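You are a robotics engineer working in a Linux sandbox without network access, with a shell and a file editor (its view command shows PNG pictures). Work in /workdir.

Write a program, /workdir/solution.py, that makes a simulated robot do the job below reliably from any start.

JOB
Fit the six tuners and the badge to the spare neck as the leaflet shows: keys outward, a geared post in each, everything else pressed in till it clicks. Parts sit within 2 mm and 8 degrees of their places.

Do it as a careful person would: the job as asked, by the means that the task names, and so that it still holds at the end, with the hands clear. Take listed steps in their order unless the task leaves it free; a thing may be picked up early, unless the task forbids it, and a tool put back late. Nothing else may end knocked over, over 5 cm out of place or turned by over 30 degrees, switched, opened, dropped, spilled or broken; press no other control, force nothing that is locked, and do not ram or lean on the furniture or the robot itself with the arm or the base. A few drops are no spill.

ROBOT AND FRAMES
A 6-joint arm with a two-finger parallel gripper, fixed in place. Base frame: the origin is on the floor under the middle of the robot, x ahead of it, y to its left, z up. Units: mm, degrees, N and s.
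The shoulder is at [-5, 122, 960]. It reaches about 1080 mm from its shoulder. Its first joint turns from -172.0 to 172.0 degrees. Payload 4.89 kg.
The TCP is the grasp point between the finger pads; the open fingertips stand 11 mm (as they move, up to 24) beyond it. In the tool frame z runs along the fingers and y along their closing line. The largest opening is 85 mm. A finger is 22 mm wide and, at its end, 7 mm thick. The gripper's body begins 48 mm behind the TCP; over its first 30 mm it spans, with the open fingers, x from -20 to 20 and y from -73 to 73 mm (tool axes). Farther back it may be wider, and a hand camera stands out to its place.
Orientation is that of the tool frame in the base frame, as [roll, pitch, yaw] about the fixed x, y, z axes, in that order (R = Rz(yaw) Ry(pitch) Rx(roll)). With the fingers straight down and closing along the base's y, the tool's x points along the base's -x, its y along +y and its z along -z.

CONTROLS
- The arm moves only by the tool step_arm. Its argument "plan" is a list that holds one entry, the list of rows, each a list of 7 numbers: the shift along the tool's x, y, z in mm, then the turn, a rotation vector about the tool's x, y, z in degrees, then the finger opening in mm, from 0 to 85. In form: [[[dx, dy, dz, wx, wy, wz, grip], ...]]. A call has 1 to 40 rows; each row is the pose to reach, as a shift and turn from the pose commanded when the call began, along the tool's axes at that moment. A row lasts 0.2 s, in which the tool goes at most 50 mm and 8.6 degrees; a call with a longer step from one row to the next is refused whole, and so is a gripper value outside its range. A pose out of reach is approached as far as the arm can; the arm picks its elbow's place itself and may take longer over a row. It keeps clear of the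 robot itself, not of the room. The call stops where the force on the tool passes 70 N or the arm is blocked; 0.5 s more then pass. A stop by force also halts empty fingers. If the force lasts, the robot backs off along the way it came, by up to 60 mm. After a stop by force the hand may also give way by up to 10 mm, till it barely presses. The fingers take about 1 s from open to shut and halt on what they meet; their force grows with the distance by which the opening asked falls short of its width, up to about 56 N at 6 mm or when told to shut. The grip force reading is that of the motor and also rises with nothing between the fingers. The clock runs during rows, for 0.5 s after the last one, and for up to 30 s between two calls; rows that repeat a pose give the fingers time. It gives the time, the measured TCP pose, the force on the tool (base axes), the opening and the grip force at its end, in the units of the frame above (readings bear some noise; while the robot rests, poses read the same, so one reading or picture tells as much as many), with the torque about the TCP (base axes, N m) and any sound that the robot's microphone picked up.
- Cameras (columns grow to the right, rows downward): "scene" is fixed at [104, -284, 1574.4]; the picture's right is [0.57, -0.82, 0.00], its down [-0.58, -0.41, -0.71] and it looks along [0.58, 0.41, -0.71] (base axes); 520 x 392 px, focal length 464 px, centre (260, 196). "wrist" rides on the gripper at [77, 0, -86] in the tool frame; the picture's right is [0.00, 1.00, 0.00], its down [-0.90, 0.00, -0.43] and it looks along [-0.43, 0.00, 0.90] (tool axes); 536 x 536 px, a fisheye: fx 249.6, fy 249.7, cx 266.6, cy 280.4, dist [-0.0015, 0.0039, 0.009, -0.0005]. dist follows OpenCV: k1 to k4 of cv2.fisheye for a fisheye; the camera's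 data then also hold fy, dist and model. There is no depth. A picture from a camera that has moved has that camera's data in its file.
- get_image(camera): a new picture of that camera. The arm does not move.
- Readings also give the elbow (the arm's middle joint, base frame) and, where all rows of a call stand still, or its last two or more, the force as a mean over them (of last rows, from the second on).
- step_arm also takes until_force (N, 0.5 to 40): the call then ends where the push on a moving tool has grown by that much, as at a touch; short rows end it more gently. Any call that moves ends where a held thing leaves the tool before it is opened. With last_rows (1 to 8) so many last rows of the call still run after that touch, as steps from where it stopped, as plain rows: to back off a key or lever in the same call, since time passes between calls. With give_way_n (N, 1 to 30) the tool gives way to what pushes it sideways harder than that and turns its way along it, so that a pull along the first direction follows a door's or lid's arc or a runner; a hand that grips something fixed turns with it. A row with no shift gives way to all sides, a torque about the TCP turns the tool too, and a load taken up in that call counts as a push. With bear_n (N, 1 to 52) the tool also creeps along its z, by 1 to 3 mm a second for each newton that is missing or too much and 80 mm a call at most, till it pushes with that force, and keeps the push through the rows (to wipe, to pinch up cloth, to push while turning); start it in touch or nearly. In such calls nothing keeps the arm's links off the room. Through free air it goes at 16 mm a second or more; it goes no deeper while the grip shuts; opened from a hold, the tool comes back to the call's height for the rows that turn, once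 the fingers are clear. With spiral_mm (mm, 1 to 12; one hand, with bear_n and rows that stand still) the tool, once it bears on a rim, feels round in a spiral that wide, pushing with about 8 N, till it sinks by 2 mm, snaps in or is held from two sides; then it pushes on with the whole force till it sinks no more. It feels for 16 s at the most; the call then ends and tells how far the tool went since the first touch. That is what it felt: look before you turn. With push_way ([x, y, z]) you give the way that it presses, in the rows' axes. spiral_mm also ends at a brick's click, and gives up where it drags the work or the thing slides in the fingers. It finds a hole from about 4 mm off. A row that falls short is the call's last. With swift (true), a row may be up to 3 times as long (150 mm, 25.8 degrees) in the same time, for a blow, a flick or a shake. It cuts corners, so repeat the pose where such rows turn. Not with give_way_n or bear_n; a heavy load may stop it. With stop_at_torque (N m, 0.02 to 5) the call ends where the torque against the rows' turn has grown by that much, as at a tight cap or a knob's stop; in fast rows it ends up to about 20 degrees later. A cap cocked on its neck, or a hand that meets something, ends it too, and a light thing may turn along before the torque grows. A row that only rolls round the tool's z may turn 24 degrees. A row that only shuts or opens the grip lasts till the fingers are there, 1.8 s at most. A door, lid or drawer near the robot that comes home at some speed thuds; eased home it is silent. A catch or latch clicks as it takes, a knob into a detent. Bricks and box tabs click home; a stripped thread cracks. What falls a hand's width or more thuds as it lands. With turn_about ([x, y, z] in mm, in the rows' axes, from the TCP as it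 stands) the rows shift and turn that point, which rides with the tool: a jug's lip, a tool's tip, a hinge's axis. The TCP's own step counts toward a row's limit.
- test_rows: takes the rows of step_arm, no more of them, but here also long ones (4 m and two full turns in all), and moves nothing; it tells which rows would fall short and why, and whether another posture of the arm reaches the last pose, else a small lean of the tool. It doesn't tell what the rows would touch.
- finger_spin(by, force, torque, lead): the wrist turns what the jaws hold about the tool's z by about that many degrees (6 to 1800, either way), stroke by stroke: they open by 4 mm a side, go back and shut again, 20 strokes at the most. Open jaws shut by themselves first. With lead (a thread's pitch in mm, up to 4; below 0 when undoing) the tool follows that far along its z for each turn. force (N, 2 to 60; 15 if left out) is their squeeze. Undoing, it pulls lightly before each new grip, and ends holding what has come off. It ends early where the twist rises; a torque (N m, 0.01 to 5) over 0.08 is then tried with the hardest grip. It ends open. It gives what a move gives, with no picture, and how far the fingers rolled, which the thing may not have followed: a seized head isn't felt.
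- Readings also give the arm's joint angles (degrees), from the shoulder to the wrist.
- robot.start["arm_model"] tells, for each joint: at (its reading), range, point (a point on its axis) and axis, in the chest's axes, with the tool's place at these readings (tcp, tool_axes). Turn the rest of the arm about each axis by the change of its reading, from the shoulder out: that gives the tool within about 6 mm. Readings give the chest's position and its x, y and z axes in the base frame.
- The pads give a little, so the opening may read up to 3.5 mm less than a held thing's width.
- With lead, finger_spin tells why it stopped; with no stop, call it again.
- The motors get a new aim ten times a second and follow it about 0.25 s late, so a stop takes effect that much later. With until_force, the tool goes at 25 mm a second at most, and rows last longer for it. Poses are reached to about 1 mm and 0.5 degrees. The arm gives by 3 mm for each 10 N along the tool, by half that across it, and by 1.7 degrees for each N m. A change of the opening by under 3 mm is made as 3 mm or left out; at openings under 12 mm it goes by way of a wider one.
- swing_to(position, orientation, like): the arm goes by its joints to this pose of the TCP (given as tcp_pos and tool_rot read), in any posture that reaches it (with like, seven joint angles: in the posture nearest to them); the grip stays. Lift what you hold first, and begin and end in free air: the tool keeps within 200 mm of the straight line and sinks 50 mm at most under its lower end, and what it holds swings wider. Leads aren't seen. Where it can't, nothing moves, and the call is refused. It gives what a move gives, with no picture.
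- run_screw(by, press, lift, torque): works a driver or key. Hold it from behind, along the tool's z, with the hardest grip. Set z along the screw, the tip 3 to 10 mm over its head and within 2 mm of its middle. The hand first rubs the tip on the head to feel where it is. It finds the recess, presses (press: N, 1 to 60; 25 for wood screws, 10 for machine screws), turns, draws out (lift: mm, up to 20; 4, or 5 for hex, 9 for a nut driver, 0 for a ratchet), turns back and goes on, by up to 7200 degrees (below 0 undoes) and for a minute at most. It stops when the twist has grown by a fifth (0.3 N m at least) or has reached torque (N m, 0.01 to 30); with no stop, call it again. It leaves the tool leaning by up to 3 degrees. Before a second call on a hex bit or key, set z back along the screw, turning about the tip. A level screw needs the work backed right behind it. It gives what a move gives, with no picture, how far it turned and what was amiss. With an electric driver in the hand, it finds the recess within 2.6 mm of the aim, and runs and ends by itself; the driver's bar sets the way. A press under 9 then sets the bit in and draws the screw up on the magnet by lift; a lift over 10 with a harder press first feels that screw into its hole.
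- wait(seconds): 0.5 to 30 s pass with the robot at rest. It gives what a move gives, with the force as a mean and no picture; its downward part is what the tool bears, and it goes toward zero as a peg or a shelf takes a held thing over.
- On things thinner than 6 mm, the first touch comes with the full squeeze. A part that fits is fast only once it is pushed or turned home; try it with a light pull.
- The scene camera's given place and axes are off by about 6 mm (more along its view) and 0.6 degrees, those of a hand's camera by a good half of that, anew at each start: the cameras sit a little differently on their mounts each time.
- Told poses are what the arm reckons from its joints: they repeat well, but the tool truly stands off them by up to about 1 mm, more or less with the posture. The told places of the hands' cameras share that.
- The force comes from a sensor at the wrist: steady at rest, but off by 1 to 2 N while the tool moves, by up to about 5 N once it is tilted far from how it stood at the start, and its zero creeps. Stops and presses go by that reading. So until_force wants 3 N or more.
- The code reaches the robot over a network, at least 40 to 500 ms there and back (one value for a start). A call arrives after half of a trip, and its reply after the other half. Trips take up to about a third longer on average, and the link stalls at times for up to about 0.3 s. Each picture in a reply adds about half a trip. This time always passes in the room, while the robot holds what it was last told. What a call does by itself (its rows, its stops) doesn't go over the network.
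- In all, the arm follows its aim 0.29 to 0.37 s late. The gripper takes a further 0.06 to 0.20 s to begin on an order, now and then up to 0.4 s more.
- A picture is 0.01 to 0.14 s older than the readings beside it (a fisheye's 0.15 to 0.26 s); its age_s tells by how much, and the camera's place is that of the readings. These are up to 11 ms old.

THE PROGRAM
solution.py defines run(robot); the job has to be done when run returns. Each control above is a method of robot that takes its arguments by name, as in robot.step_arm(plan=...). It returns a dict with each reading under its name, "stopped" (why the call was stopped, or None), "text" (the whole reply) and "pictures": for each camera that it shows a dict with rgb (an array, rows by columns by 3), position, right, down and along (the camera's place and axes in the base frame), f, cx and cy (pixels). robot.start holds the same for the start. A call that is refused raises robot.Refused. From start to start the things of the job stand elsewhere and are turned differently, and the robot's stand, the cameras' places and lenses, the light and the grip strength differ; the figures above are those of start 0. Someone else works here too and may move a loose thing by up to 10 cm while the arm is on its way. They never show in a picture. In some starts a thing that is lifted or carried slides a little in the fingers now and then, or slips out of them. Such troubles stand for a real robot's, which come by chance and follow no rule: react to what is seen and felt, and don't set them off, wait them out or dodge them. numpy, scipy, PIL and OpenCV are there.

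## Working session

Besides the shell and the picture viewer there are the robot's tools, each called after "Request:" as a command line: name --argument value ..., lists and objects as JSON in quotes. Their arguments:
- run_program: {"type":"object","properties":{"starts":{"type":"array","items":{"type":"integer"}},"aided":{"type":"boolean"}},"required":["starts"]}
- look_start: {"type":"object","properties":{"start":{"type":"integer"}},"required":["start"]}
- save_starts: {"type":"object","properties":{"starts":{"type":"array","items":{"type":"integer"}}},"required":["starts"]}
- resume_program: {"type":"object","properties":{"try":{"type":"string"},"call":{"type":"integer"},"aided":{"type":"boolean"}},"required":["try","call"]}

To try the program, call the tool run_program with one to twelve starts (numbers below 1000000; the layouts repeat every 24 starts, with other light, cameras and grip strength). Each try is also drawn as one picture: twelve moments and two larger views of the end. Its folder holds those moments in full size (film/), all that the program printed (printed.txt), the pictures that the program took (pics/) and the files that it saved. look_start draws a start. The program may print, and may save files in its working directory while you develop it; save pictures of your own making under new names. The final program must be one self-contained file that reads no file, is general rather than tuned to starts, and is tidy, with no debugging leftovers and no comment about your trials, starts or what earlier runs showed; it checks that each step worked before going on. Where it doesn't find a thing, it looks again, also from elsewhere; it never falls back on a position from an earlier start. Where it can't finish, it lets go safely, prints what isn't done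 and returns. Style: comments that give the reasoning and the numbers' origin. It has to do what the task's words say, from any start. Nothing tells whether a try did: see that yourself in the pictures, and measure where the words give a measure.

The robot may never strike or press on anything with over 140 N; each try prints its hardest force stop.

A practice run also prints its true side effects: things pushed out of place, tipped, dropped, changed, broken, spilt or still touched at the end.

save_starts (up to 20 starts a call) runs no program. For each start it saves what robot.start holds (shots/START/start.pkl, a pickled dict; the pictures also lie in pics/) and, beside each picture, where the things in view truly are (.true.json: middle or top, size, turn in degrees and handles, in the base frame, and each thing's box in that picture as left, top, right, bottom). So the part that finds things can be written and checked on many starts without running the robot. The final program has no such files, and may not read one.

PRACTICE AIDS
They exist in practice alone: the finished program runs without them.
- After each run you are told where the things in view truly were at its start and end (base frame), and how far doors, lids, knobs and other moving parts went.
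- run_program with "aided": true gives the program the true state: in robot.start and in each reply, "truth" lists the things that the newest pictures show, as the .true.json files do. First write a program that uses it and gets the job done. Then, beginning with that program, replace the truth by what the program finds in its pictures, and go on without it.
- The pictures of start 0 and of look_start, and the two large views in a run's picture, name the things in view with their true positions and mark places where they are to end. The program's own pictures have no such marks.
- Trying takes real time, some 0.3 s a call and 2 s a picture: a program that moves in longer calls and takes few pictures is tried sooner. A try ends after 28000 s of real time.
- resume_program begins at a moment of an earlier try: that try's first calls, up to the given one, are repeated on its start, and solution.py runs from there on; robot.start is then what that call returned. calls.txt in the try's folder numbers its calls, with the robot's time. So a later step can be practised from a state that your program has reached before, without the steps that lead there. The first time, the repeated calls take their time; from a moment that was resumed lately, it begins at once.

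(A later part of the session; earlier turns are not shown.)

```bash
cd /workdir; cat src/60_bench.py
```

```text
# ---------------------------------------------------------------- what stands where

# True parts have a clarity of 0.25 in poor light and 0.75 in good; stray edges seldom reach 0.3.
SEEN, CLEAR = 0.2, 0.3


@dataclasses.dataclass(eq=False)
class Thing:
    shape: Shape
    frame: np.ndarray
    score: float = 0.0

    @property
    def middle(self):
        return carry(self.frame, self.shape.middle)

    @property
    def top(self):
        """A point just over it, which shows even when the rest is sunk in a hole."""
        return np.r_[self.middle[:2], carry(self.frame, self.shape.hull)[:, 2].max() + 1]

    @property
    def askew(self):
        """Whether it is a disc that is tilted as it would not lie by itself."""
        return self.shape in DISCS and abs(angle(self.frame[:3, 2], EZ) - angle(self.shape.ups, EZ)).min() > 10

    def distance(self, points):
        return self.shape.distance(carry(inverse(self.frame), points))

    def overlaps(self, other):
        """Whether the two claim the same room, beyond touching."""
        if np.linalg.norm(self.middle - other.middle) > 60:
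            return False
        gaps = [a.distance(carry(b.frame, b.shape.surface)) for a, b in ((self, other), (other, self))]
        return any((gap < 1).mean() > 0.2 or (gap < -1).mean() > 0.04 for gap in gaps)

    def solids(self):
        return [solid.placed(self.frame) for solid in self.shape.solids]

    def colour_match(self, views):
        """How far its colour bears out that it is what it seems, from 0 to 1. A tuner's edges need no help."""
        kind, middle = self.shape, self.middle
        if kind.keyed:
            return 1
        points, readings = kind.wall.surface(2.4), []
        for view in views:
            shown, log = points[~kind.hides(points, carry(inverse(self.frame), view.eye))], view.log
            own, around = (np.median(sample(log, view.project(places)), 0) for places in
                           (carry(self.frame, 0.8 * shown + 0.2 * kind.pivot), middle + 35 * SPINS[:, :3, 0]))
            readings.append([own @ (-1, 2, -1), own @ (1, 0, -1), (own - around) @ (-1, 0, 1)])
        yellow, warm, bluer = np.median(readings, 0)
        # In any light this sum is over 0.3 on a cap, and 0.2 at most on a gear or the pearl.
        golden = yellow + 0.3 * warm > 0.26
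        if kind is CAP:
            return golden and yellow > 0.11  # wood is as warm, but less yellow
        # Those two are not crimson, and about 0.25 bluer than the wood round them, except in glare or by the leaflet.
        return (not golden and yellow > -0.2) * (1 if bluer > 0.08 else 0.7)


class Bench:
    """The neck, the holders and the parts, as last seen."""

    # Where to begin the search for each, in the neck's frame.
    USUAL = {TRAY: (-155, 200), RACK: (-55, -200), BLOCK: (-155, -60), LEAFLET: (175, 60)}

    def __init__(self, frame):
        self.frame = frame
        self.neck, self.surroundings = Thing(NECK, frame), Thing(SURROUNDINGS, frame)
        self.fixtures, self.loose, self.fitted = {}, [], []
        self.tried = []  # the places of the parts that have been tried, once for each try

    def local(self, points):
        return carry(inverse(self.frame), points)

    def parts(self, kind):
        return [thing for thing in self.loose if thing.shape is kind]

    def vacant(self, kind):
        """The seats that still lack a part of this kind."""
        return [seat for seat in self.frame @ np.array(seats(kind))
                if not any(thing.shape is kind and np.allclose(thing.frame, seat) for thing in self.fitted)]

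    def likely(self):
        """The loose parts without the doubtful spares: a kind has only as many as it has vacant seats."""
        return [thing for kind in KINDS
                for thing in sorted(self.parts(kind), key=lambda thing: -thing.score)[:len(self.vacant(kind))]]

    def lacks(self, kind):
        return sum(self.promise(thing) > CLEAR for thing in self.parts(kind)) < len(self.vacant(kind))

    def tries(self, thing):
        return sum(np.linalg.norm(thing.middle - place) < 10 for place in self.tried)

    def promise(self, thing):
        return thing.score - 0.3 * self.tries(thing)

    def hiders(self, near):
        things = [self.neck, *self.fixtures.values(), *self.fitted]
        return [(thing.shape, thing.frame) for thing in things if thing.distance(near) < 70]

    def best_views(self, views, point, count):
        """The nearest views that show this point, those blinded by glare last."""
        hiders, around = self.hiders(point), point + 12 * np.array([EX, -EX, EY, -EY])
        near = [view for view in views if np.linalg.norm(view.eye - point) < 420 and view.shows(around).all()]
        near.sort(key=lambda view: np.linalg.norm(view.eye - point)
                  + 150 * (sample(view.rgb, view.project(around)).min() > 225))
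        return list(itertools.islice((view for view in near if not hidden(point, view.eye, hiders)), count))

    def find_fixtures(self, views):
        """Find the holders and the leaflet. One that these views do not show is taken to be where it was."""
        found, self.fixtures = self.fixtures, {}
        for shape, usual in self.USUAL.items():
            tries = []
            for x, y in lattice([-80, 0, 80], [-80, 0, 80]) + usual:
                frames = self.frame @ np.array([flat_pose(x, y, 0, yaw) for yaw in np.arange(-24, 24.1, 1.5)])
                near = self.best_views(views, carry(self.frame, (x, y, 10)), 8)
                if near:
                    scores, frames = search(shape, frames, near, 42, 2.0)
                    tries.append((scores.max(), frames[scores.argmax()], near))
            fits = []
            for _, frame, near in sorted(tries, key=lambda one: -one[0])[:3]:
                near = self.best_views(views, frame[:3, 3] + 10 * EZ, 8) or near
                scores, frames = search(shape, frame @ np.array([flat_pose(0, 0, 0, yaw) for yaw in range(-3, 4)]),
                                        near, 12)
                fits.append(refine(shape, frames[scores.argmax()], near, (5, 4, 3, 2, 2), slack=LEVEL))
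            score, frame = max(fits, key=lambda one: one[0], default=(0, None))
            # True ones reach 0.45 or more; the neck's long edge passes for the leaflet's foot with 0.2.
            if score > CLEAR:
                found[shape] = Thing(shape, frame, score)
        self.fixtures = found

    def fixtures_stand(self, views):
        """Whether the holders that these views show are still where they were."""
        near = [(thing, self.best_views(views, thing.frame[:3, 3] + 10 * EZ, 8)) for thing in self.fixtures.values()]
        return all(clarity(thing.shape, thing.frame, views) > 0.5 * thing.score
                   for thing, views in near if len(views) > 3 and thing.shape is not LEAFLET)

    def floors(self, spot):
        """The heights on which a part may lie near this spot of the bench."""
        heights = {0}
        for thing in (self.neck, *self.fixtures.values()):
            if thing.shape is not LEAFLET:
                for solid in thing.shape.solids[:2]:
                    if solid.distance(carry(inverse(thing.frame), spot + EZ * solid.high)) < 12:
                        heights.add(solid.high)
        return sorted(heights)

    def sockets(self, kind):
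        """Where a kind of part can stand in the holders."""
        return [carry(holder.frame, socket) for holder in self.fixtures.values()
                for socket in getattr(holder.shape, "sockets", {}).get(kind, ())]

    def in_socket(self, thing):
        """Whether it stands in a holder's socket, or in a seat."""
        places = self.sockets(thing.shape) + [seat[:3, 3] for seat in self.vacant(thing.shape)]
        return thing.frame[2, 2] > 0.9 and any(np.linalg.norm(place - thing.frame[:3, 3]) < 7 for place in places)

    def possible(self, thing):
        """Whether a part could be there: on the bench, borne by something, and not sunk into anything but a socket."""
        points = carry(thing.frame, thing.shape.surface)
        gaps = np.min([solid.distance(points) for solid in self.solids(but=self.loose)], 0)
        borne = min([gaps.min()] + [other.distance(points).min() for other in self.loose]) < 3
        if thing.askew:
            borne = gaps[points[:, 2] > points[:, 2].min() + 5].min() < 2  # it needs a prop, well above its foot
        # The fitted parts' places are known best, and their edges are apt to pass for other parts.
        sunk = (gaps < -2).mean() > 0.1 or any((other.distance(points) < -1).mean() > 0.04 for other in self.fitted)
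        return self.free(thing.middle) and (borne and not sunk or self.in_socket(thing))

    def free(self, spots):
        """Whether these spots lie on the bench, and outside the leaflet, the sign and the sampler."""
        big = [self.surroundings] + [t for t in self.fixtures.values() if t.shape is LEAFLET]
        return ((np.min([thing.distance(spots + 10 * EZ) for thing in big], 0) > -8)
                & (self.local(spots)[..., 0] > EDGE))

    def busy_spots(self, views, grid, wanted, count):
        total = weight = 1e-9
        points = grid + 12 * EZ
        for view in views:
            pixels = view.project(points)
            share = sample(view.usable, pixels) * (200 / np.linalg.norm(points - view.eye, axis=-1)) ** 6
            total, weight = total + share * np.log(sample(view.busy, pixels) + 0.02), weight + share
        busy = ndimage.gaussian_filter(np.exp(total / weight) * (weight > 0.01) * wanted, 3)
        peaks = (busy == ndimage.maximum_filter(busy, 7)) & (busy > 0.05)
        return grid[peaks][np.argsort(-busy[peaks])[:count]]

    def guesses(self, kind, views, spots, reach, ups):
        """Coarse matches of a kind of part near these spots, lying or standing in a hole."""
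        lying = np.concatenate([kind.lying(up) for up in ups])
        upright = pose(axes=kind.lying(EZ)[:, :3, :3])
        trials = [(shifted(frames, spot + EZ * floor), reach)
                  for spot in spots for floor in self.floors(spot) for frames in blocks(lying, 400)]
        # A tuner may also stand in a bore turned any way, 3 mm high, as its pin then misses its hole.
        bores = [seat[:3, 3] + 3 * EZ for seat in self.vacant(TREBLE) + self.vacant(BASS) if kind.keyed]
        trials += [(shifted(upright, hole), 4) for hole in self.sockets(kind) + bores
                   if (np.linalg.norm((spots - hole)[:, :2], axis=1) < reach + 40).any()]
        found = []
        for frames, reach in trials:
            near = self.best_views(views, Thing(kind, frames[0]).top, 4)
            if len(near) >= 2:
                scores, frames = search(kind, frames, near, reach)
                found += [Thing(kind, frames[k], scores[k]) for k in np.argsort(-scores)[:2]]
        return found

    def fit(self, thing, views):
        """The thing drawn onto the edges in the nearest views; its score is 0 if it is not there."""
        kind = thing.shape
        near = self.best_views(views, thing.top, 5)
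        if len(near) < 2:
            return Thing(kind, thing.frame)
        # The outline of a disc, or of a post whose shaft is sunk, tells little about a tilt, and they seldom have any.
        steady = not thing.askew if kind in DISCS else kind is POST and self.in_socket(thing)
        # A coarse match may be 4 mm off, too far for the edges to draw it in.
        frame = search(kind, thing.frame[None], near, 5)[1][0]
        score, frame = refine(kind, frame, near, hiders=self.hiders(thing.middle),
                              slack=(4, 4, 0.4, 0.3, 0.3, 10) if steady else (4, 4, 2, 10, 10, 10))
        thing = Thing(kind, frame, score)
        if score > SEEN:
            thing.score *= self.possible(thing) and thing.colour_match(near)
            # A disc that was drawn nearly level is better told by a level fit.
            thing.score *= steady or thing.askew or kind not in DISCS
            # A fitted tuner lends some of its edges to any that is drawn on top of it.
            if kind.keyed and any(other.distance(thing.middle) < 12 for other in self.fitted):
                thing.score *= 0.8
        return thing

    def fit_lean(self, thing, views):
        """A round part may lean on its neighbours, and its few edges draw a fit over a few degrees only."""
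        kind, hiders = thing.shape, self.hiders(thing.middle)
        turns = lattice(*[np.arange(-24, 25, 4)] * 2, [0]) @ thing.frame[:3, :3].T
        frames = sorted(swivelled(kind, thing.frame, turns), key=lambda frame: -support(kind, frame, views, hiders))
        fits = [self.fit(Thing(kind, frame), views) for frame in frames[:6] if kind is POST or Thing(kind, frame).askew]
        return [fit for fit in fits if fit.score > SEEN]

    def identify(self, thing, views):
        """What lies near this thing's place in close views, or None: tuners of either hand, any way up."""
        kind, spot = thing.shape, np.array([[*thing.middle[:2], self.frame[2, 3]]])
        if len(views) < 2:
            return None
        guesses = [max(self.guesses(rival, views, spot, 24, [up]), key=lambda one: one.score, default=thing)
                   for rival in ((TREBLE, BASS) if kind.keyed else (kind,)) for up in rival.all_ups]
        # A disc does not keep the tilt at which it was let go, though its outline might seem to bear that out.
        known = [thing] if kind not in DISCS or self.in_socket(thing) else []
        found = [self.fit(guess, views) for guess in known + sorted(guesses, key=lambda one: -one.score)[:20]]
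        best = max(found, key=lambda one: one.score)
        if kind is POST and not self.in_socket(best) or best.askew:
            found += self.fit_lean(best, views)
        # A tuner has so many edges that it is always clear, and that a wrong pose is often seen.
        found = [one for one in found if one.score > (CLEAR if kind.keyed or one.askew else SEEN)
                 and np.linalg.norm(one.middle - thing.middle) < 40]
        hiders = self.hiders(thing.middle)

        def merit(one):
            # A disc that is free to tilt always fits a little better, and the badge's ring passes for its stem's end.
            suspect = one.askew or kind is BADGE and one.frame[2, 2] < -0.9
            return support(one.shape, one.frame, views, hiders) * (0.85 if suspect else 1)

        return max(found, key=merit, default=None)

    def shows_seated(self, kind, seat, views):
        """Whether a part stands in this seat, home or just short of its click."""
        if not views:
            return False
        if kind is POST:
            # Its gear lies flush in the cup, so only the redness tells it (over -0.1) from bare brass (under -0.25).
            top = carry(seat, np.c_[spread(60)[:, :2] * 5, np.full(60, 9)])
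            return np.mean([sample(view.redness, view.project(top)) > -0.17 for view in views]) > 0.8
        score, _ = refine(kind, shifted(seat, EZ), views, hiders=self.hiders(seat[:3, 3]),
                          slack=(0.02, 0.02, 0.5, 0.02, 0.02, 1))
        return score > CLEAR

    def best_fits(self, guesses, views, count):
        """Fit the best guesses, a few at most at each place."""
        chosen = []
        for guess in sorted(guesses, key=lambda thing: -thing.score):
            rivals = sum(np.linalg.norm(guess.middle - other.middle) < 10 for other in chosen)
            if len(chosen) < count and rivals < (3 if guess.shape.keyed else 2):
                chosen.append(guess)
        return [self.fit(guess, views) for guess in chosen]

    def admit(self, found):
        """Enter what was found in the list of loose parts, the clearest first, with two doubtful spares of a kind."""
        things, self.loose = sorted(self.loose + found, key=lambda thing: -thing.score), []
        for thing in things:
            if thing.score > SEEN and not any(thing.overlaps(other) for other in self.loose + self.fitted):
                self.loose.append(thing)
        self.loose = [thing for kind in KINDS for thing in
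                      sorted(self.parts(kind), key=self.promise, reverse=True)[:len(self.vacant(kind)) + 2]]

    def find_parts(self, views, kinds, centre=None, radius=np.inf, thorough=False):
        """Search the bench, or a round piece of it. Unless thorough, only for parts right side up."""
        xs, ys = np.arange(-270, 300, 3), np.arange(-420, 620, 3)
        grid = carry(self.frame, lattice(xs, ys, [0])).reshape(len(xs), len(ys), 3)
        wanted = self.free(grid)
        if centre is not None:
            wanted &= np.linalg.norm((grid - centre)[..., :2], axis=-1) < radius
        tiles = grid[6::13, 6::13][wanted[6::13, 6::13]]
        found = []
        for kind in kinds:
            if kind.keyed:
                spots = self.busy_spots(views, grid, wanted, 24)
                guesses = self.guesses(kind, views, spots, 24, kind.all_ups if thorough else kind.ups[:4])
            else:
                guesses = self.guesses(kind, views, tiles, 21, kind.ups[:None if thorough else 1])
            found += self.best_fits(guesses, views, 60 if thorough else 30)
            if thorough and kind in DISCS:
                gaps = np.min([solid.distance(tiles + 12 * EZ) for solid in self.solids(but=self.loose)[1:]], 0)
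                found += self.best_fits(self.guesses(kind, views, tiles[gaps < 35], 21, kind.leaning), views, 30)
        self.admit(found)

    def solids(self, but=()):
        """All that the hand must keep clear of."""
        things = [self.neck, self.surroundings, *self.fixtures.values(), *self.fitted, *self.likely()]
        if LEAFLET not in self.fixtures:
            things += [Thing(LEAFLET, self.frame @ flat_pose(110, y, 0)) for y in (-40, 160)]
        return [BENCH_TOP.placed(self.frame)] + [s for thing in things if thing not in but for s in thing.solids]
```

```bash
cd /workdir; cat src/75_worker.py src/80_job.py
```

```text
# ---------------------------------------------------------------- the hand's work

def between_pads(kind, frame):
    """A part's frame in the tool's, once the flat pads have centred its round wall."""
    axes = swing(frame[:3, 2], frame[:3, 2] * (1, 0, 1)) @ frame[:3, :3]
    return pose(carry(frame, kind.pivot) * (1, 0, 1) - axes @ kind.pivot, axes)


class Worker:
    """Looking, taking and putting. Each step checks its outcome and raises Setback if it is wrong."""

    def __init__(self, arm, bench):
        self.arm, self.bench, self.planner = arm, bench, Planner(arm, bench)
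        self.load, self.width = None, 0  # the part in the hand, in the tool's frame, and its width there
        self.lost = []                   # parts that have gone astray, each where it was last known

    def ill_held(self):
        # The pads give by up to 3.5 mm.
        return self.load is not None and not -4 < self.arm.width - self.width < 2.5

    def check_load(self):
        if self.ill_held():
            raise Setback(f"the {self.load.shape.name} is not in the fingers as it should be")

    def move(self, *goals):
        stopped = self.arm.move(*goals)
        self.check_load()
        if stopped:
            raise Setback(stopped)

    def feel(self, *goals, force=5, pace=2.0):
        """Creep through the goals until something is touched. Returns how far short of the last that was.

        At 2 mm a row the arm's lag lets it run on by 3 mm, which it yields under 10 N.
        """
        stopped = self.arm.move(*goals, pace=pace, until_force=force)
        self.check_load()
        return np.linalg.norm(self.arm.tool[:3, 3] - goals[-1][:3, 3]) if stopped else 0

    def press(self, force, rows=None, **options):
        """Bear straight down."""
        way = self.arm.aim[:3, :3].T @ -EZ
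        self.arm.send([self.arm.aim] * 5 if rows is None else rows, bear_n=force, push_way=way.tolist(), **options)
        self.check_load()

    def travel(self, goal):
        stops = self.planner.route(goal, self.load)
        if stops is None:
            raise Setback("there is no clear way")
        self.move(*stops)

    def back_off(self):
        """From wherever a step ended, get the hand to a safe height."""
        if self.ill_held():
            # What the fingers hold in free air has only shifted, and is not to be dropped from there.
            width = np.clip(self.arm.width, 0, 85)
            if width > 4 and self.planner.room(self.arm.tool[None], width, self.bench.solids(), 12)[0] > 10:
                self.width = width
            else:
                self.lost.append(self.let_go())
        # After a hard push the arm has up to 27 mm of spring to undo, so the first move may fall short.
        for _ in range(2):
            if self.planner.aloft(self.arm.aim, self.load)[2, 3] > self.arm.aim[2, 3] + 3:
                back = self.arm.aim if self.load else self.arm.aim @ pose(-APPROACH * EZ)
                self.arm.move(back, self.planner.aloft(back, self.load), pace=10)

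    def look_at(self, point, distance=72, bearings=(-110, 0, 110)):
        """Views of the point, one along each bearing, as far as they can be had.

        A disc that is seen from one side only looks the same as one tilted the other way.
        """
        views = []
        for bearing in bearings:
            goal = self.planner.outlook(point, distance, bearing, [view.eye for view in views])
            stops = None if goal is None else self.planner.route(goal)
            if stops:
                self.move(*stops)
                if self.arm.opening < 85:
                    self.arm.grip(85)
                views.append(self.arm.look())
        return views

    def approach(self, thing, plan):
        """Bring the fingers to the planned pose at a loose part. Returns the part's frame as it then shows."""
        kind, back = thing.shape, plan.pick @ pose(-APPROACH * EZ)
        self.arm.grip(gaping(plan.width))
        self.travel(self.planner.aloft(back))
        if self.feel(back, force=8, pace=5) > 3:
            raise Setback(f"something is in the way to the {kind.name}")
        # A last look from this posture cancels the arm's own error, and shows if the part has been moved.
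        # One view cannot tell the height, so that is kept.
        score, frame = refine(kind, thing.frame, [self.arm.look()], hiders=self.bench.hiders(thing.middle),
                              slack=(2, 2, 0.02, 0.02, 0.02, 3))
        if score < 0.3 * thing.score:
            raise Setback(f"the {kind.name} is no longer where it was")
        pick = frame @ inverse(thing.frame) @ plan.pick
        if self.feel(pick @ pose(-APPROACH / 2 * EZ), pick) > 3:
            raise Setback(f"the fingers met something on their way to the {kind.name}")
        return frame

    def take(self, thing, plan):
        """Grip a loose part and lift it."""
        kind = thing.shape
        frame = self.approach(thing, plan)
        self.arm.grip(0)
        self.bench.loose.remove(thing)
        held = inverse(self.arm.tool) @ frame
        self.load = Thing(kind, between_pads(kind, held) if plan.on_wall else held, thing.score)
        # The width of any other grip is known to 2 mm only; none is under 5.
        self.width = plan.width if plan.on_wall else np.clip(self.arm.width, max(plan.width - 2, 5), plan.width + 1)
        self.check_load()
        stops = [shifted(self.arm.aim, offset) for offset in self.planner.way_out(thing, self.arm.aim, plan.width)]
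        if self.feel(*stops, self.planner.aloft(stops[-1], self.load), force=20, pace=5) > 5:
            self.lost.append(self.let_go())
            raise Setback(f"the {kind.name} is caught on something")

    def drag(self, thing, plan):
        """Draw a part into the open under the shut fingertips, whose rubber holds it better than the bench does."""
        frame, shift = self.approach(thing, plan), (plan.target - thing.frame)[:3, 3]
        self.press(8)
        self.press(8, self.arm.linkage.path(self.arm.aim, shifted(self.arm.aim, shift), 3))
        self.bench.loose.remove(thing)
        self.bench.loose.append(Thing(thing.shape, shifted(frame, shift), thing.score))
        self.back_off()

    def regard_load(self, doubtful):
        """Measure how the part sits in the fingers, as it may have slid or swivelled.

        Shifts along the line of sight hardly show. The pads let it turn about their closing line and its own axis.
        """
        kind, frame = self.load.shape, self.load.frame
        view, tool = self.arm.look(), self.arm.tool
        sight = unit((self.load.middle - self.arm.mount[:3, 3]) * (1, 0, 1))
        axes = block_diag(*(tool[:3, :3] @ np.array([np.cross(EY, way), EY, way]).T for way in (sight, frame[:3, 2])))
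        # A post's faint shaft misleads a wide search, so that waits until there is doubt.
        slips = lattice([0, -3, 3, -6, 6], [0, -8, 8, -16, 16])[:None if doubtful or kind is not POST else 1]
        fits = [refine(kind, shifted(tool @ swivelled(kind, frame, swivel * EY), slide * axes[:3, 0]), [view],
                       slack=(3, 0.1, 0.5, 0.1, 2 if kind.keyed else 0.5, 5), axes=axes)[1] for slide, swivel in slips]
        # A slip has to fit clearly better than none, the more so the plainer the part's outline is.
        merits = np.array([support(kind, fit, [view]) for fit in fits])
        merits[0] += (0.1 if kind.keyed else 0.6) * abs(merits[0])
        self.load = Thing(kind, between_pads(kind, inverse(tool) @ fits[merits.argmax()]), self.load.score)

    def short_of(self, target):
        """How far the load is over this frame."""
        return (self.arm.tool @ self.load.frame - target)[2, 3]

    def hover(self, target):
        """Carry the load to a safe height over the target frame."""
        over = shifted(target, EZ * (self.load.shape.lead + 6))
        self.travel(self.planner.aloft(over @ inverse(self.load.frame), self.load))

    def lower(self, target):
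        """Take the load straight down until it is at the target frame or touches."""
        goal = target @ inverse(self.load.frame)
        self.feel(shifted(goal, EZ * (self.load.shape.lead + 6)), goal)

    def let_go(self):
        """Open the fingers. Returns the part where it was let go."""
        thing = Thing(self.load.shape, self.arm.tool @ self.load.frame, self.load.score)
        self.load = None
        self.arm.grip(min(gaping(max(self.width, self.arm.width)), 85))
        return thing

    def twist(self, target):
        """Turn a tuner to and fro under a light push until its pin, which allows 1.5 degrees, drops into its hole."""
        pivot = pose((self.arm.tool @ self.load.frame)[:3, 3])
        for by in (2.5, -5, 7.5, -10):
            if not 2.7 < self.short_of(target) < 7.5:
                return
            turns = pose(axes=turn(EZ * by * np.minimum(np.arange(1, 10) / 6, 1)[:, None]))
            self.press(8, pivot @ turns @ inverse(pivot) @ self.arm.aim)

    def insert(self, target, within):
        """Get the load into its hole, to within so many mm of the target frame, feeling round for it if need be."""
        kind = self.load.shape
        for again in (False, True):
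            self.hover(target)
            self.regard_load(again)
            self.lower(target)
            # On the hole's rim it is within 3 mm of its lead.
            if self.short_of(target) > kind.lead + 5:
                self.lost.append(Thing(kind, target))
                raise Setback(f"something lies over the {kind.name}'s place")
            # A harder push on the rim would swivel the part in the fingers.
            if self.short_of(target) > min(within, 3):
                self.press(10, spiral_mm=5 if again else 3)
            if kind.keyed:
                self.twist(target)
            if self.arm.clicked or self.short_of(target) < within:
                return
            self.back_off()
            if not self.load:
                break
        raise Setback(f"the {kind.name} does not go in")

    def set_aside(self, target):
        """Lay the load on the bench, or stand a post in the rack."""
        if self.load.shape is POST and self.bench.in_socket(Thing(POST, target)):
            self.insert(target, 26)
        else:
            self.hover(target)
            self.lower(target)
        self.bench.loose.append(self.let_go())
        self.back_off()

    def tamp(self, thing):
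        """Press a part home with the shut fingertips, as a grip slides before a stiff fit gives."""
        touch = self.planner.tamping(carry(thing.frame, EZ * thing.shape.bounds[1, 2]))
        if touch is None:
            raise Setback(f"there is no room to press the {thing.shape.name} home")
        self.arm.grip(0)
        self.travel(self.planner.aloft(shifted(touch, 10 * EZ)))
        self.feel(touch)
        # The fits take up to 45 N, and the push takes a second to build up.
        self.press(52, [self.arm.aim] * 10)
        self.back_off()


# ---------------------------------------------------------------- the job

def locate(arm):
    """Find the neck and calibrate the hand's camera on it. Returns (the neck's frame, the views taken)."""
    def look_from(neck, eye, yaw=0, tilt=0):
        goal = neck @ tool_pose((0, 0, 0), yaw, tilt)
        goal[:3, 3] = carry(neck, eye) - goal[:3, :3] @ arm.mount[:3, 3]
        if not arm.linkage.solve(goal)[1]:
            return []
        stopped = arm.move(goal)
        if stopped:
            raise Setback(stopped)
        return [arm.look()]

    # The neck's contrast is 0.45 or more; the red carpet reaches 0.25.
    contrast, neck = find_neck([View(picture) for picture in arm.robot.start["pictures"].values()])
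    for along in (60, -40, 160):
        if contrast < 0.3:
            neck = flat_pose(*(arm.linkage.base + (700, along, 0))[:2], BENCH_HEIGHT)
        contrast, neck = find_neck(look_from(neck, (-120, along, 320)) or [arm.look()])
        if contrast < 0.3:
            continue
        views = []
        for yaw, tilt, height in ((0, 0, 210), (60, 22, 175), (75, 0, 195), (140, 0, 195), (0, -12, 220),
                                  (-140, 0, 195), (-75, 0, 195), (-60, 22, 175), (0, 25, 165)):
            views += look_from(neck, turn(EZ * yaw) @ (-45 - 1.5 * tilt, 0, height) - 15 * EY, yaw, tilt)
        holes = max((find_holes(neck, view, 60) for view in views[:3]), key=lambda found: found[0])[1]
        solution = calibrate(views, flat_pose(*holes[:3, 3], yaw_of(holes)), arm.mount)
        if solution:
            neck, arm.mount = solution
            return neck, views
    raise Setback("the neck was not found")


class Job:
    def __init__(self, arm, neck):
        self.arm, self.bench = arm, Bench(neck)
        self.worker = Worker(arm, self.bench)
        self.planner = self.worker.planner
        # Each new search looks from another side, so that glare and shadows fall elsewhere.
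        self.bearings = itertools.cycle((0, 100, -100))

    def sweep(self, points, bearing):
        """One view of each of these points of the bench that lies in the open, or of the holder that stands there."""
        return [view for point in points[self.bench.free(points)]
                for view in self.worker.look_at(point + EZ * self.bench.floors(point)[-1], 135, [bearing])]

    def survey(self, views=()):
        """Look the whole bench over, in rows close enough for every place to show in several views."""
        bench, views, ys, bearing = self.bench, list(views), np.arange(-330, 500, 135), next(self.bearings)
        for rows in ([(-65, ys[::-1]), (-195, ys), (65, ys[::-1])], [(180, ys)]):
            for x, row in rows:
                views += self.sweep(carry(bench.frame, lattice([x], row, [0])), bearing)
            # The last row passes near the leaflet, so that is looked for before it too.
            bench.find_fixtures(views)
        bench.loose = []
        bench.find_parts(views, [kind for kind in KINDS if bench.vacant(kind)])
        bench.find_parts(views, [kind for kind in KINDS if bench.lacks(kind)], thorough=True)

    def search_for(self, thing):
        """Look for a part, lying any way, within 130 mm of where it was: it may have been moved by 100."""
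        bench, kind = self.bench, thing.shape
        # One that left the fingers over its seat may well have fallen in.
        if any(self.finish(kind, seat) for seat in bench.vacant(kind)
               if np.linalg.norm((seat[:3, 3] - thing.frame[:3, 3])[:2]) < 15):
            return
        x, y, _ = bench.local(thing.middle)
        views = self.worker.look_at(carry(bench.frame, (x, y, 20)), 90, (-110, 110))
        views += self.sweep(carry(bench.frame, lattice([x - 70, x + 70], [y - 100, y, y + 100], [0])), 0)
        if bench.fixtures_stand(views):
            bench.find_parts(views, [kind], thing.middle, 130, thorough=True)
            bench.admit([bench.fit(thing, views)])
        else:
            self.survey(views)

    def inspect(self, thing):
        """Look closely from three sides. Returns the part as it really lies."""
        bench = self.bench
        bench.tried.append(thing.middle)
        found = bench.identify(thing, self.worker.look_at(thing.top))
        bench.loose.remove(thing)
        if found:
            bench.loose = [other for other in bench.loose if not other.overlaps(found)] + [found]
        if not found or found.shape is not thing.shape:
            # One that never was clear is not worth a search.
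            if thing.score > CLEAR + 0.05:
                self.worker.lost.append(thing)
            raise Setback(f"there is no {thing.shape.name} where one was expected")
        return found

    def choose(self, kind):
        """The most promising loose part of this kind. One on or by the head comes first, as it is in the way."""
        bench = self.bench
        if all(bench.tries(thing) % 4 == 3 for thing in bench.parts(kind)):
            self.survey()
        urgent = [thing for thing in bench.likely() if HEAD_HOLES.distance(bench.local(thing.middle)) < 50]
        return max(bench.parts(kind), default=None, key=lambda thing: bench.promise(thing) + 0.5 * (thing in urgent))

    def plan(self, thing, seat, detour):
        """The plans to fit the part, and to move it to a better place, with the detour's cost added to that."""
        planner = self.planner
        # In a tight corner, the outlines of the hand and the arm are drawn ever closer.
        for planner.slim in (0, 4, 8, 12):
            # A leaning disc's tilt is not known well enough to fit it; laid down, it falls flat.
            fitting = Plan() if seat is None or thing.askew else planner.fitting(thing, seat)
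            # No move costs less than 6.
            moving = planner.setting_aside(thing, fitting.cost - detour) if fitting.cost - detour > 6 else Plan()
            if min(fitting.cost - detour, moving.cost) > 30:
                moving = min(moving, planner.dragging(thing), key=lambda plan: plan.cost)
            moving.cost += detour
            if min(fitting.cost, moving.cost) < np.inf:
                return fitting, moving
        raise Setback(f"there is no room to grip the {thing.shape.name}")

    def bring(self, thing, seat, detour):
        """Fit the part. If that is harder by more than the detour, or no seat is given, move it to a better place."""
        worker, planner = self.worker, self.planner
        fitting, moving = self.plan(thing, seat, detour)
        plan = moving if moving.cost < fitting.cost else fitting
        planner.failed.append(plan.pick)
        if not plan.width:
            worker.drag(thing, plan)
            return
        worker.take(thing, plan)
        planner.failed.pop()
        if plan is moving:
            worker.set_aside(plan.target)
        else:
            self.seat_load(seat, plan.target)

    def seat_load(self, seat, target):
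        """Put the part in the hand into its seat, and see it home."""
        worker, kind = self.worker, self.worker.load.shape
        # With 9 of its shaft's 36 mm in the bore, a post drops home by itself. A click is due 2 mm short of the seat.
        worker.insert(target, (27 if kind is POST else 3.5) - (target - seat)[2, 3])
        if kind is not POST and not self.arm.clicked:
            worker.press(30)  # what a grip can push without sliding
        thing = worker.let_go()
        worker.back_off()
        if not self.finish(kind, seat, overhead=True):
            worker.lost.append(thing)
            raise Setback(f"the {kind.name} is not in its seat")

    def finish(self, kind, seat, overhead=False):
        """If a part is in this seat, press it home where it still needs that. Returns whether it is then fitted."""
        bench, thing = self.bench, Thing(kind, seat, CLEAR)
        if kind is POST or not self.arm.clicked:
            if not (overhead and bench.shows_seated(kind, seat, [self.arm.look()])
                    or bench.shows_seated(kind, seat, self.worker.look_at(thing.top))):
                return False
        if kind is not POST:
            # One that clicks while it is cocked pops out as the hand leaves, and takes another push.
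            for _ in range(3):
                if not self.arm.clicked:
                    self.worker.tamp(thing)
            if not self.arm.clicked:
                bench.loose.append(thing)
                raise Setback(f"the {kind.name} does not click, and has to be set in anew")
        self.arm.clicked = False
        bench.fitted.append(thing)
        bench.loose = [other for other in bench.loose if not other.overlaps(thing)]
        return True

    def free_hand(self):
        """Get the hand to a safe height, and empty."""
        worker = self.worker
        worker.back_off()
        if worker.load:
            worker.set_aside(self.planner.laying_down(worker.load, worker.width))

    def persist(self, step, done, tries):
        """Repeat a step until it is done, recovering from setbacks. Returns whether it got done."""
        for attempt in range(tries):
            try:
                self.free_hand()
                while self.worker.lost:
                    self.search_for(self.worker.lost.pop())
                if not done():
                    step(attempt)
                if done():
                    return True
            except Setback as setback:
                print(f"Setback: {setback}.")
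        return False

    def clear_head(self):
        """Move away the parts that would be hard to grip under the fitted keys."""
        bench = self.bench
        tuners = [Thing(kind, seat) for kind in (TREBLE, BASS) for seat in bench.vacant(kind)]

        @functools.cache
        def covered(thing):
            if min(tuner.distance(np.r_[thing.middle[:2], tuner.middle[2]]) for tuner in tuners) > 35:
                return False
            # An easy grip costs about 8, and 5 more are worth the extra move.
            limit = min(self.planner.setting_aside(thing).cost, 8 + uprighting(thing.frame[2, 2])) + 5
            bench.fitted = tuners
            plan = self.planner.setting_aside(thing, limit)
            bench.fitted = []
            return plan.pick is None

        def step(_):
            thing = min(filter(covered, bench.likely()), key=lambda thing: self.planner.setting_aside(thing).cost)
            self.bring(self.inspect(thing), None, 0)

        self.persist(step, lambda: not any(map(covered, bench.likely())), 10)

    def fit_one(self, kind):
        """Fill one more seat with a part of this kind."""
        bench, count = self.bench, len(self.bench.fitted)

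        def step(attempt):
            thing = self.choose(kind)
            if thing and (attempt < 5 or attempt % 5):
                self.bring(self.inspect(thing), bench.vacant(kind)[0], 10 + 2 * attempt)
            elif not any(self.finish(kind, seat) for seat in bench.vacant(kind)) and not thing:
                raise Setback(f"no loose {kind.name} is to be seen")

        if not self.persist(step, lambda: len(bench.fitted) > count, 30):
            raise Setback(f"a {kind.name} could not be fitted")

    def go_over(self):
        """If a pop has not been made good, press the parts again until it is. A push on a cap reaches its tuner."""
        due = sum(thing.shape is not POST for thing in self.bench.fitted)
        tops = itertools.cycle(thing for thing in self.bench.fitted if thing.shape in DISCS)
        if not self.persist(lambda _: self.worker.tamp(next(tops)), lambda: self.arm.clicks >= due, 14):
            raise Setback("a part has come loose and does not click again")

    def do(self, views):
        self.persist(lambda _: self.survey(views), lambda: self.bench.loose, 3)
        self.clear_head()
        for kind in KINDS:
            while self.bench.vacant(kind):
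                self.fit_one(kind)
        self.go_over()

    def withdraw(self):
        """Lay down what the hand may still hold, and take it clear of the work."""
        self.worker.lost = []
        rest = self.bench.frame @ tool_pose((-40, 0, 190))
        self.persist(lambda _: self.worker.travel(rest),
                     lambda: np.linalg.norm((self.arm.tool - rest)[:3, 3]) < 10, 4)


def run(robot):
    arm = Arm(robot)
    try:
        neck, views = locate(arm)
    except Setback as setback:
        print(f"Nothing is fitted: {setback}.")
        return
    job = Job(arm, neck)
    try:
        job.do(views)
        print("All parts are fitted.")
    except Setback as setback:
        undone = [f"{len(job.bench.vacant(kind))} x {kind.name}" for kind in KINDS if job.bench.vacant(kind)]
        print(f"Stopping: {setback}. Not fitted: {', '.join(undone) or 'that part'}.")
    finally:
        job.withdraw()
```

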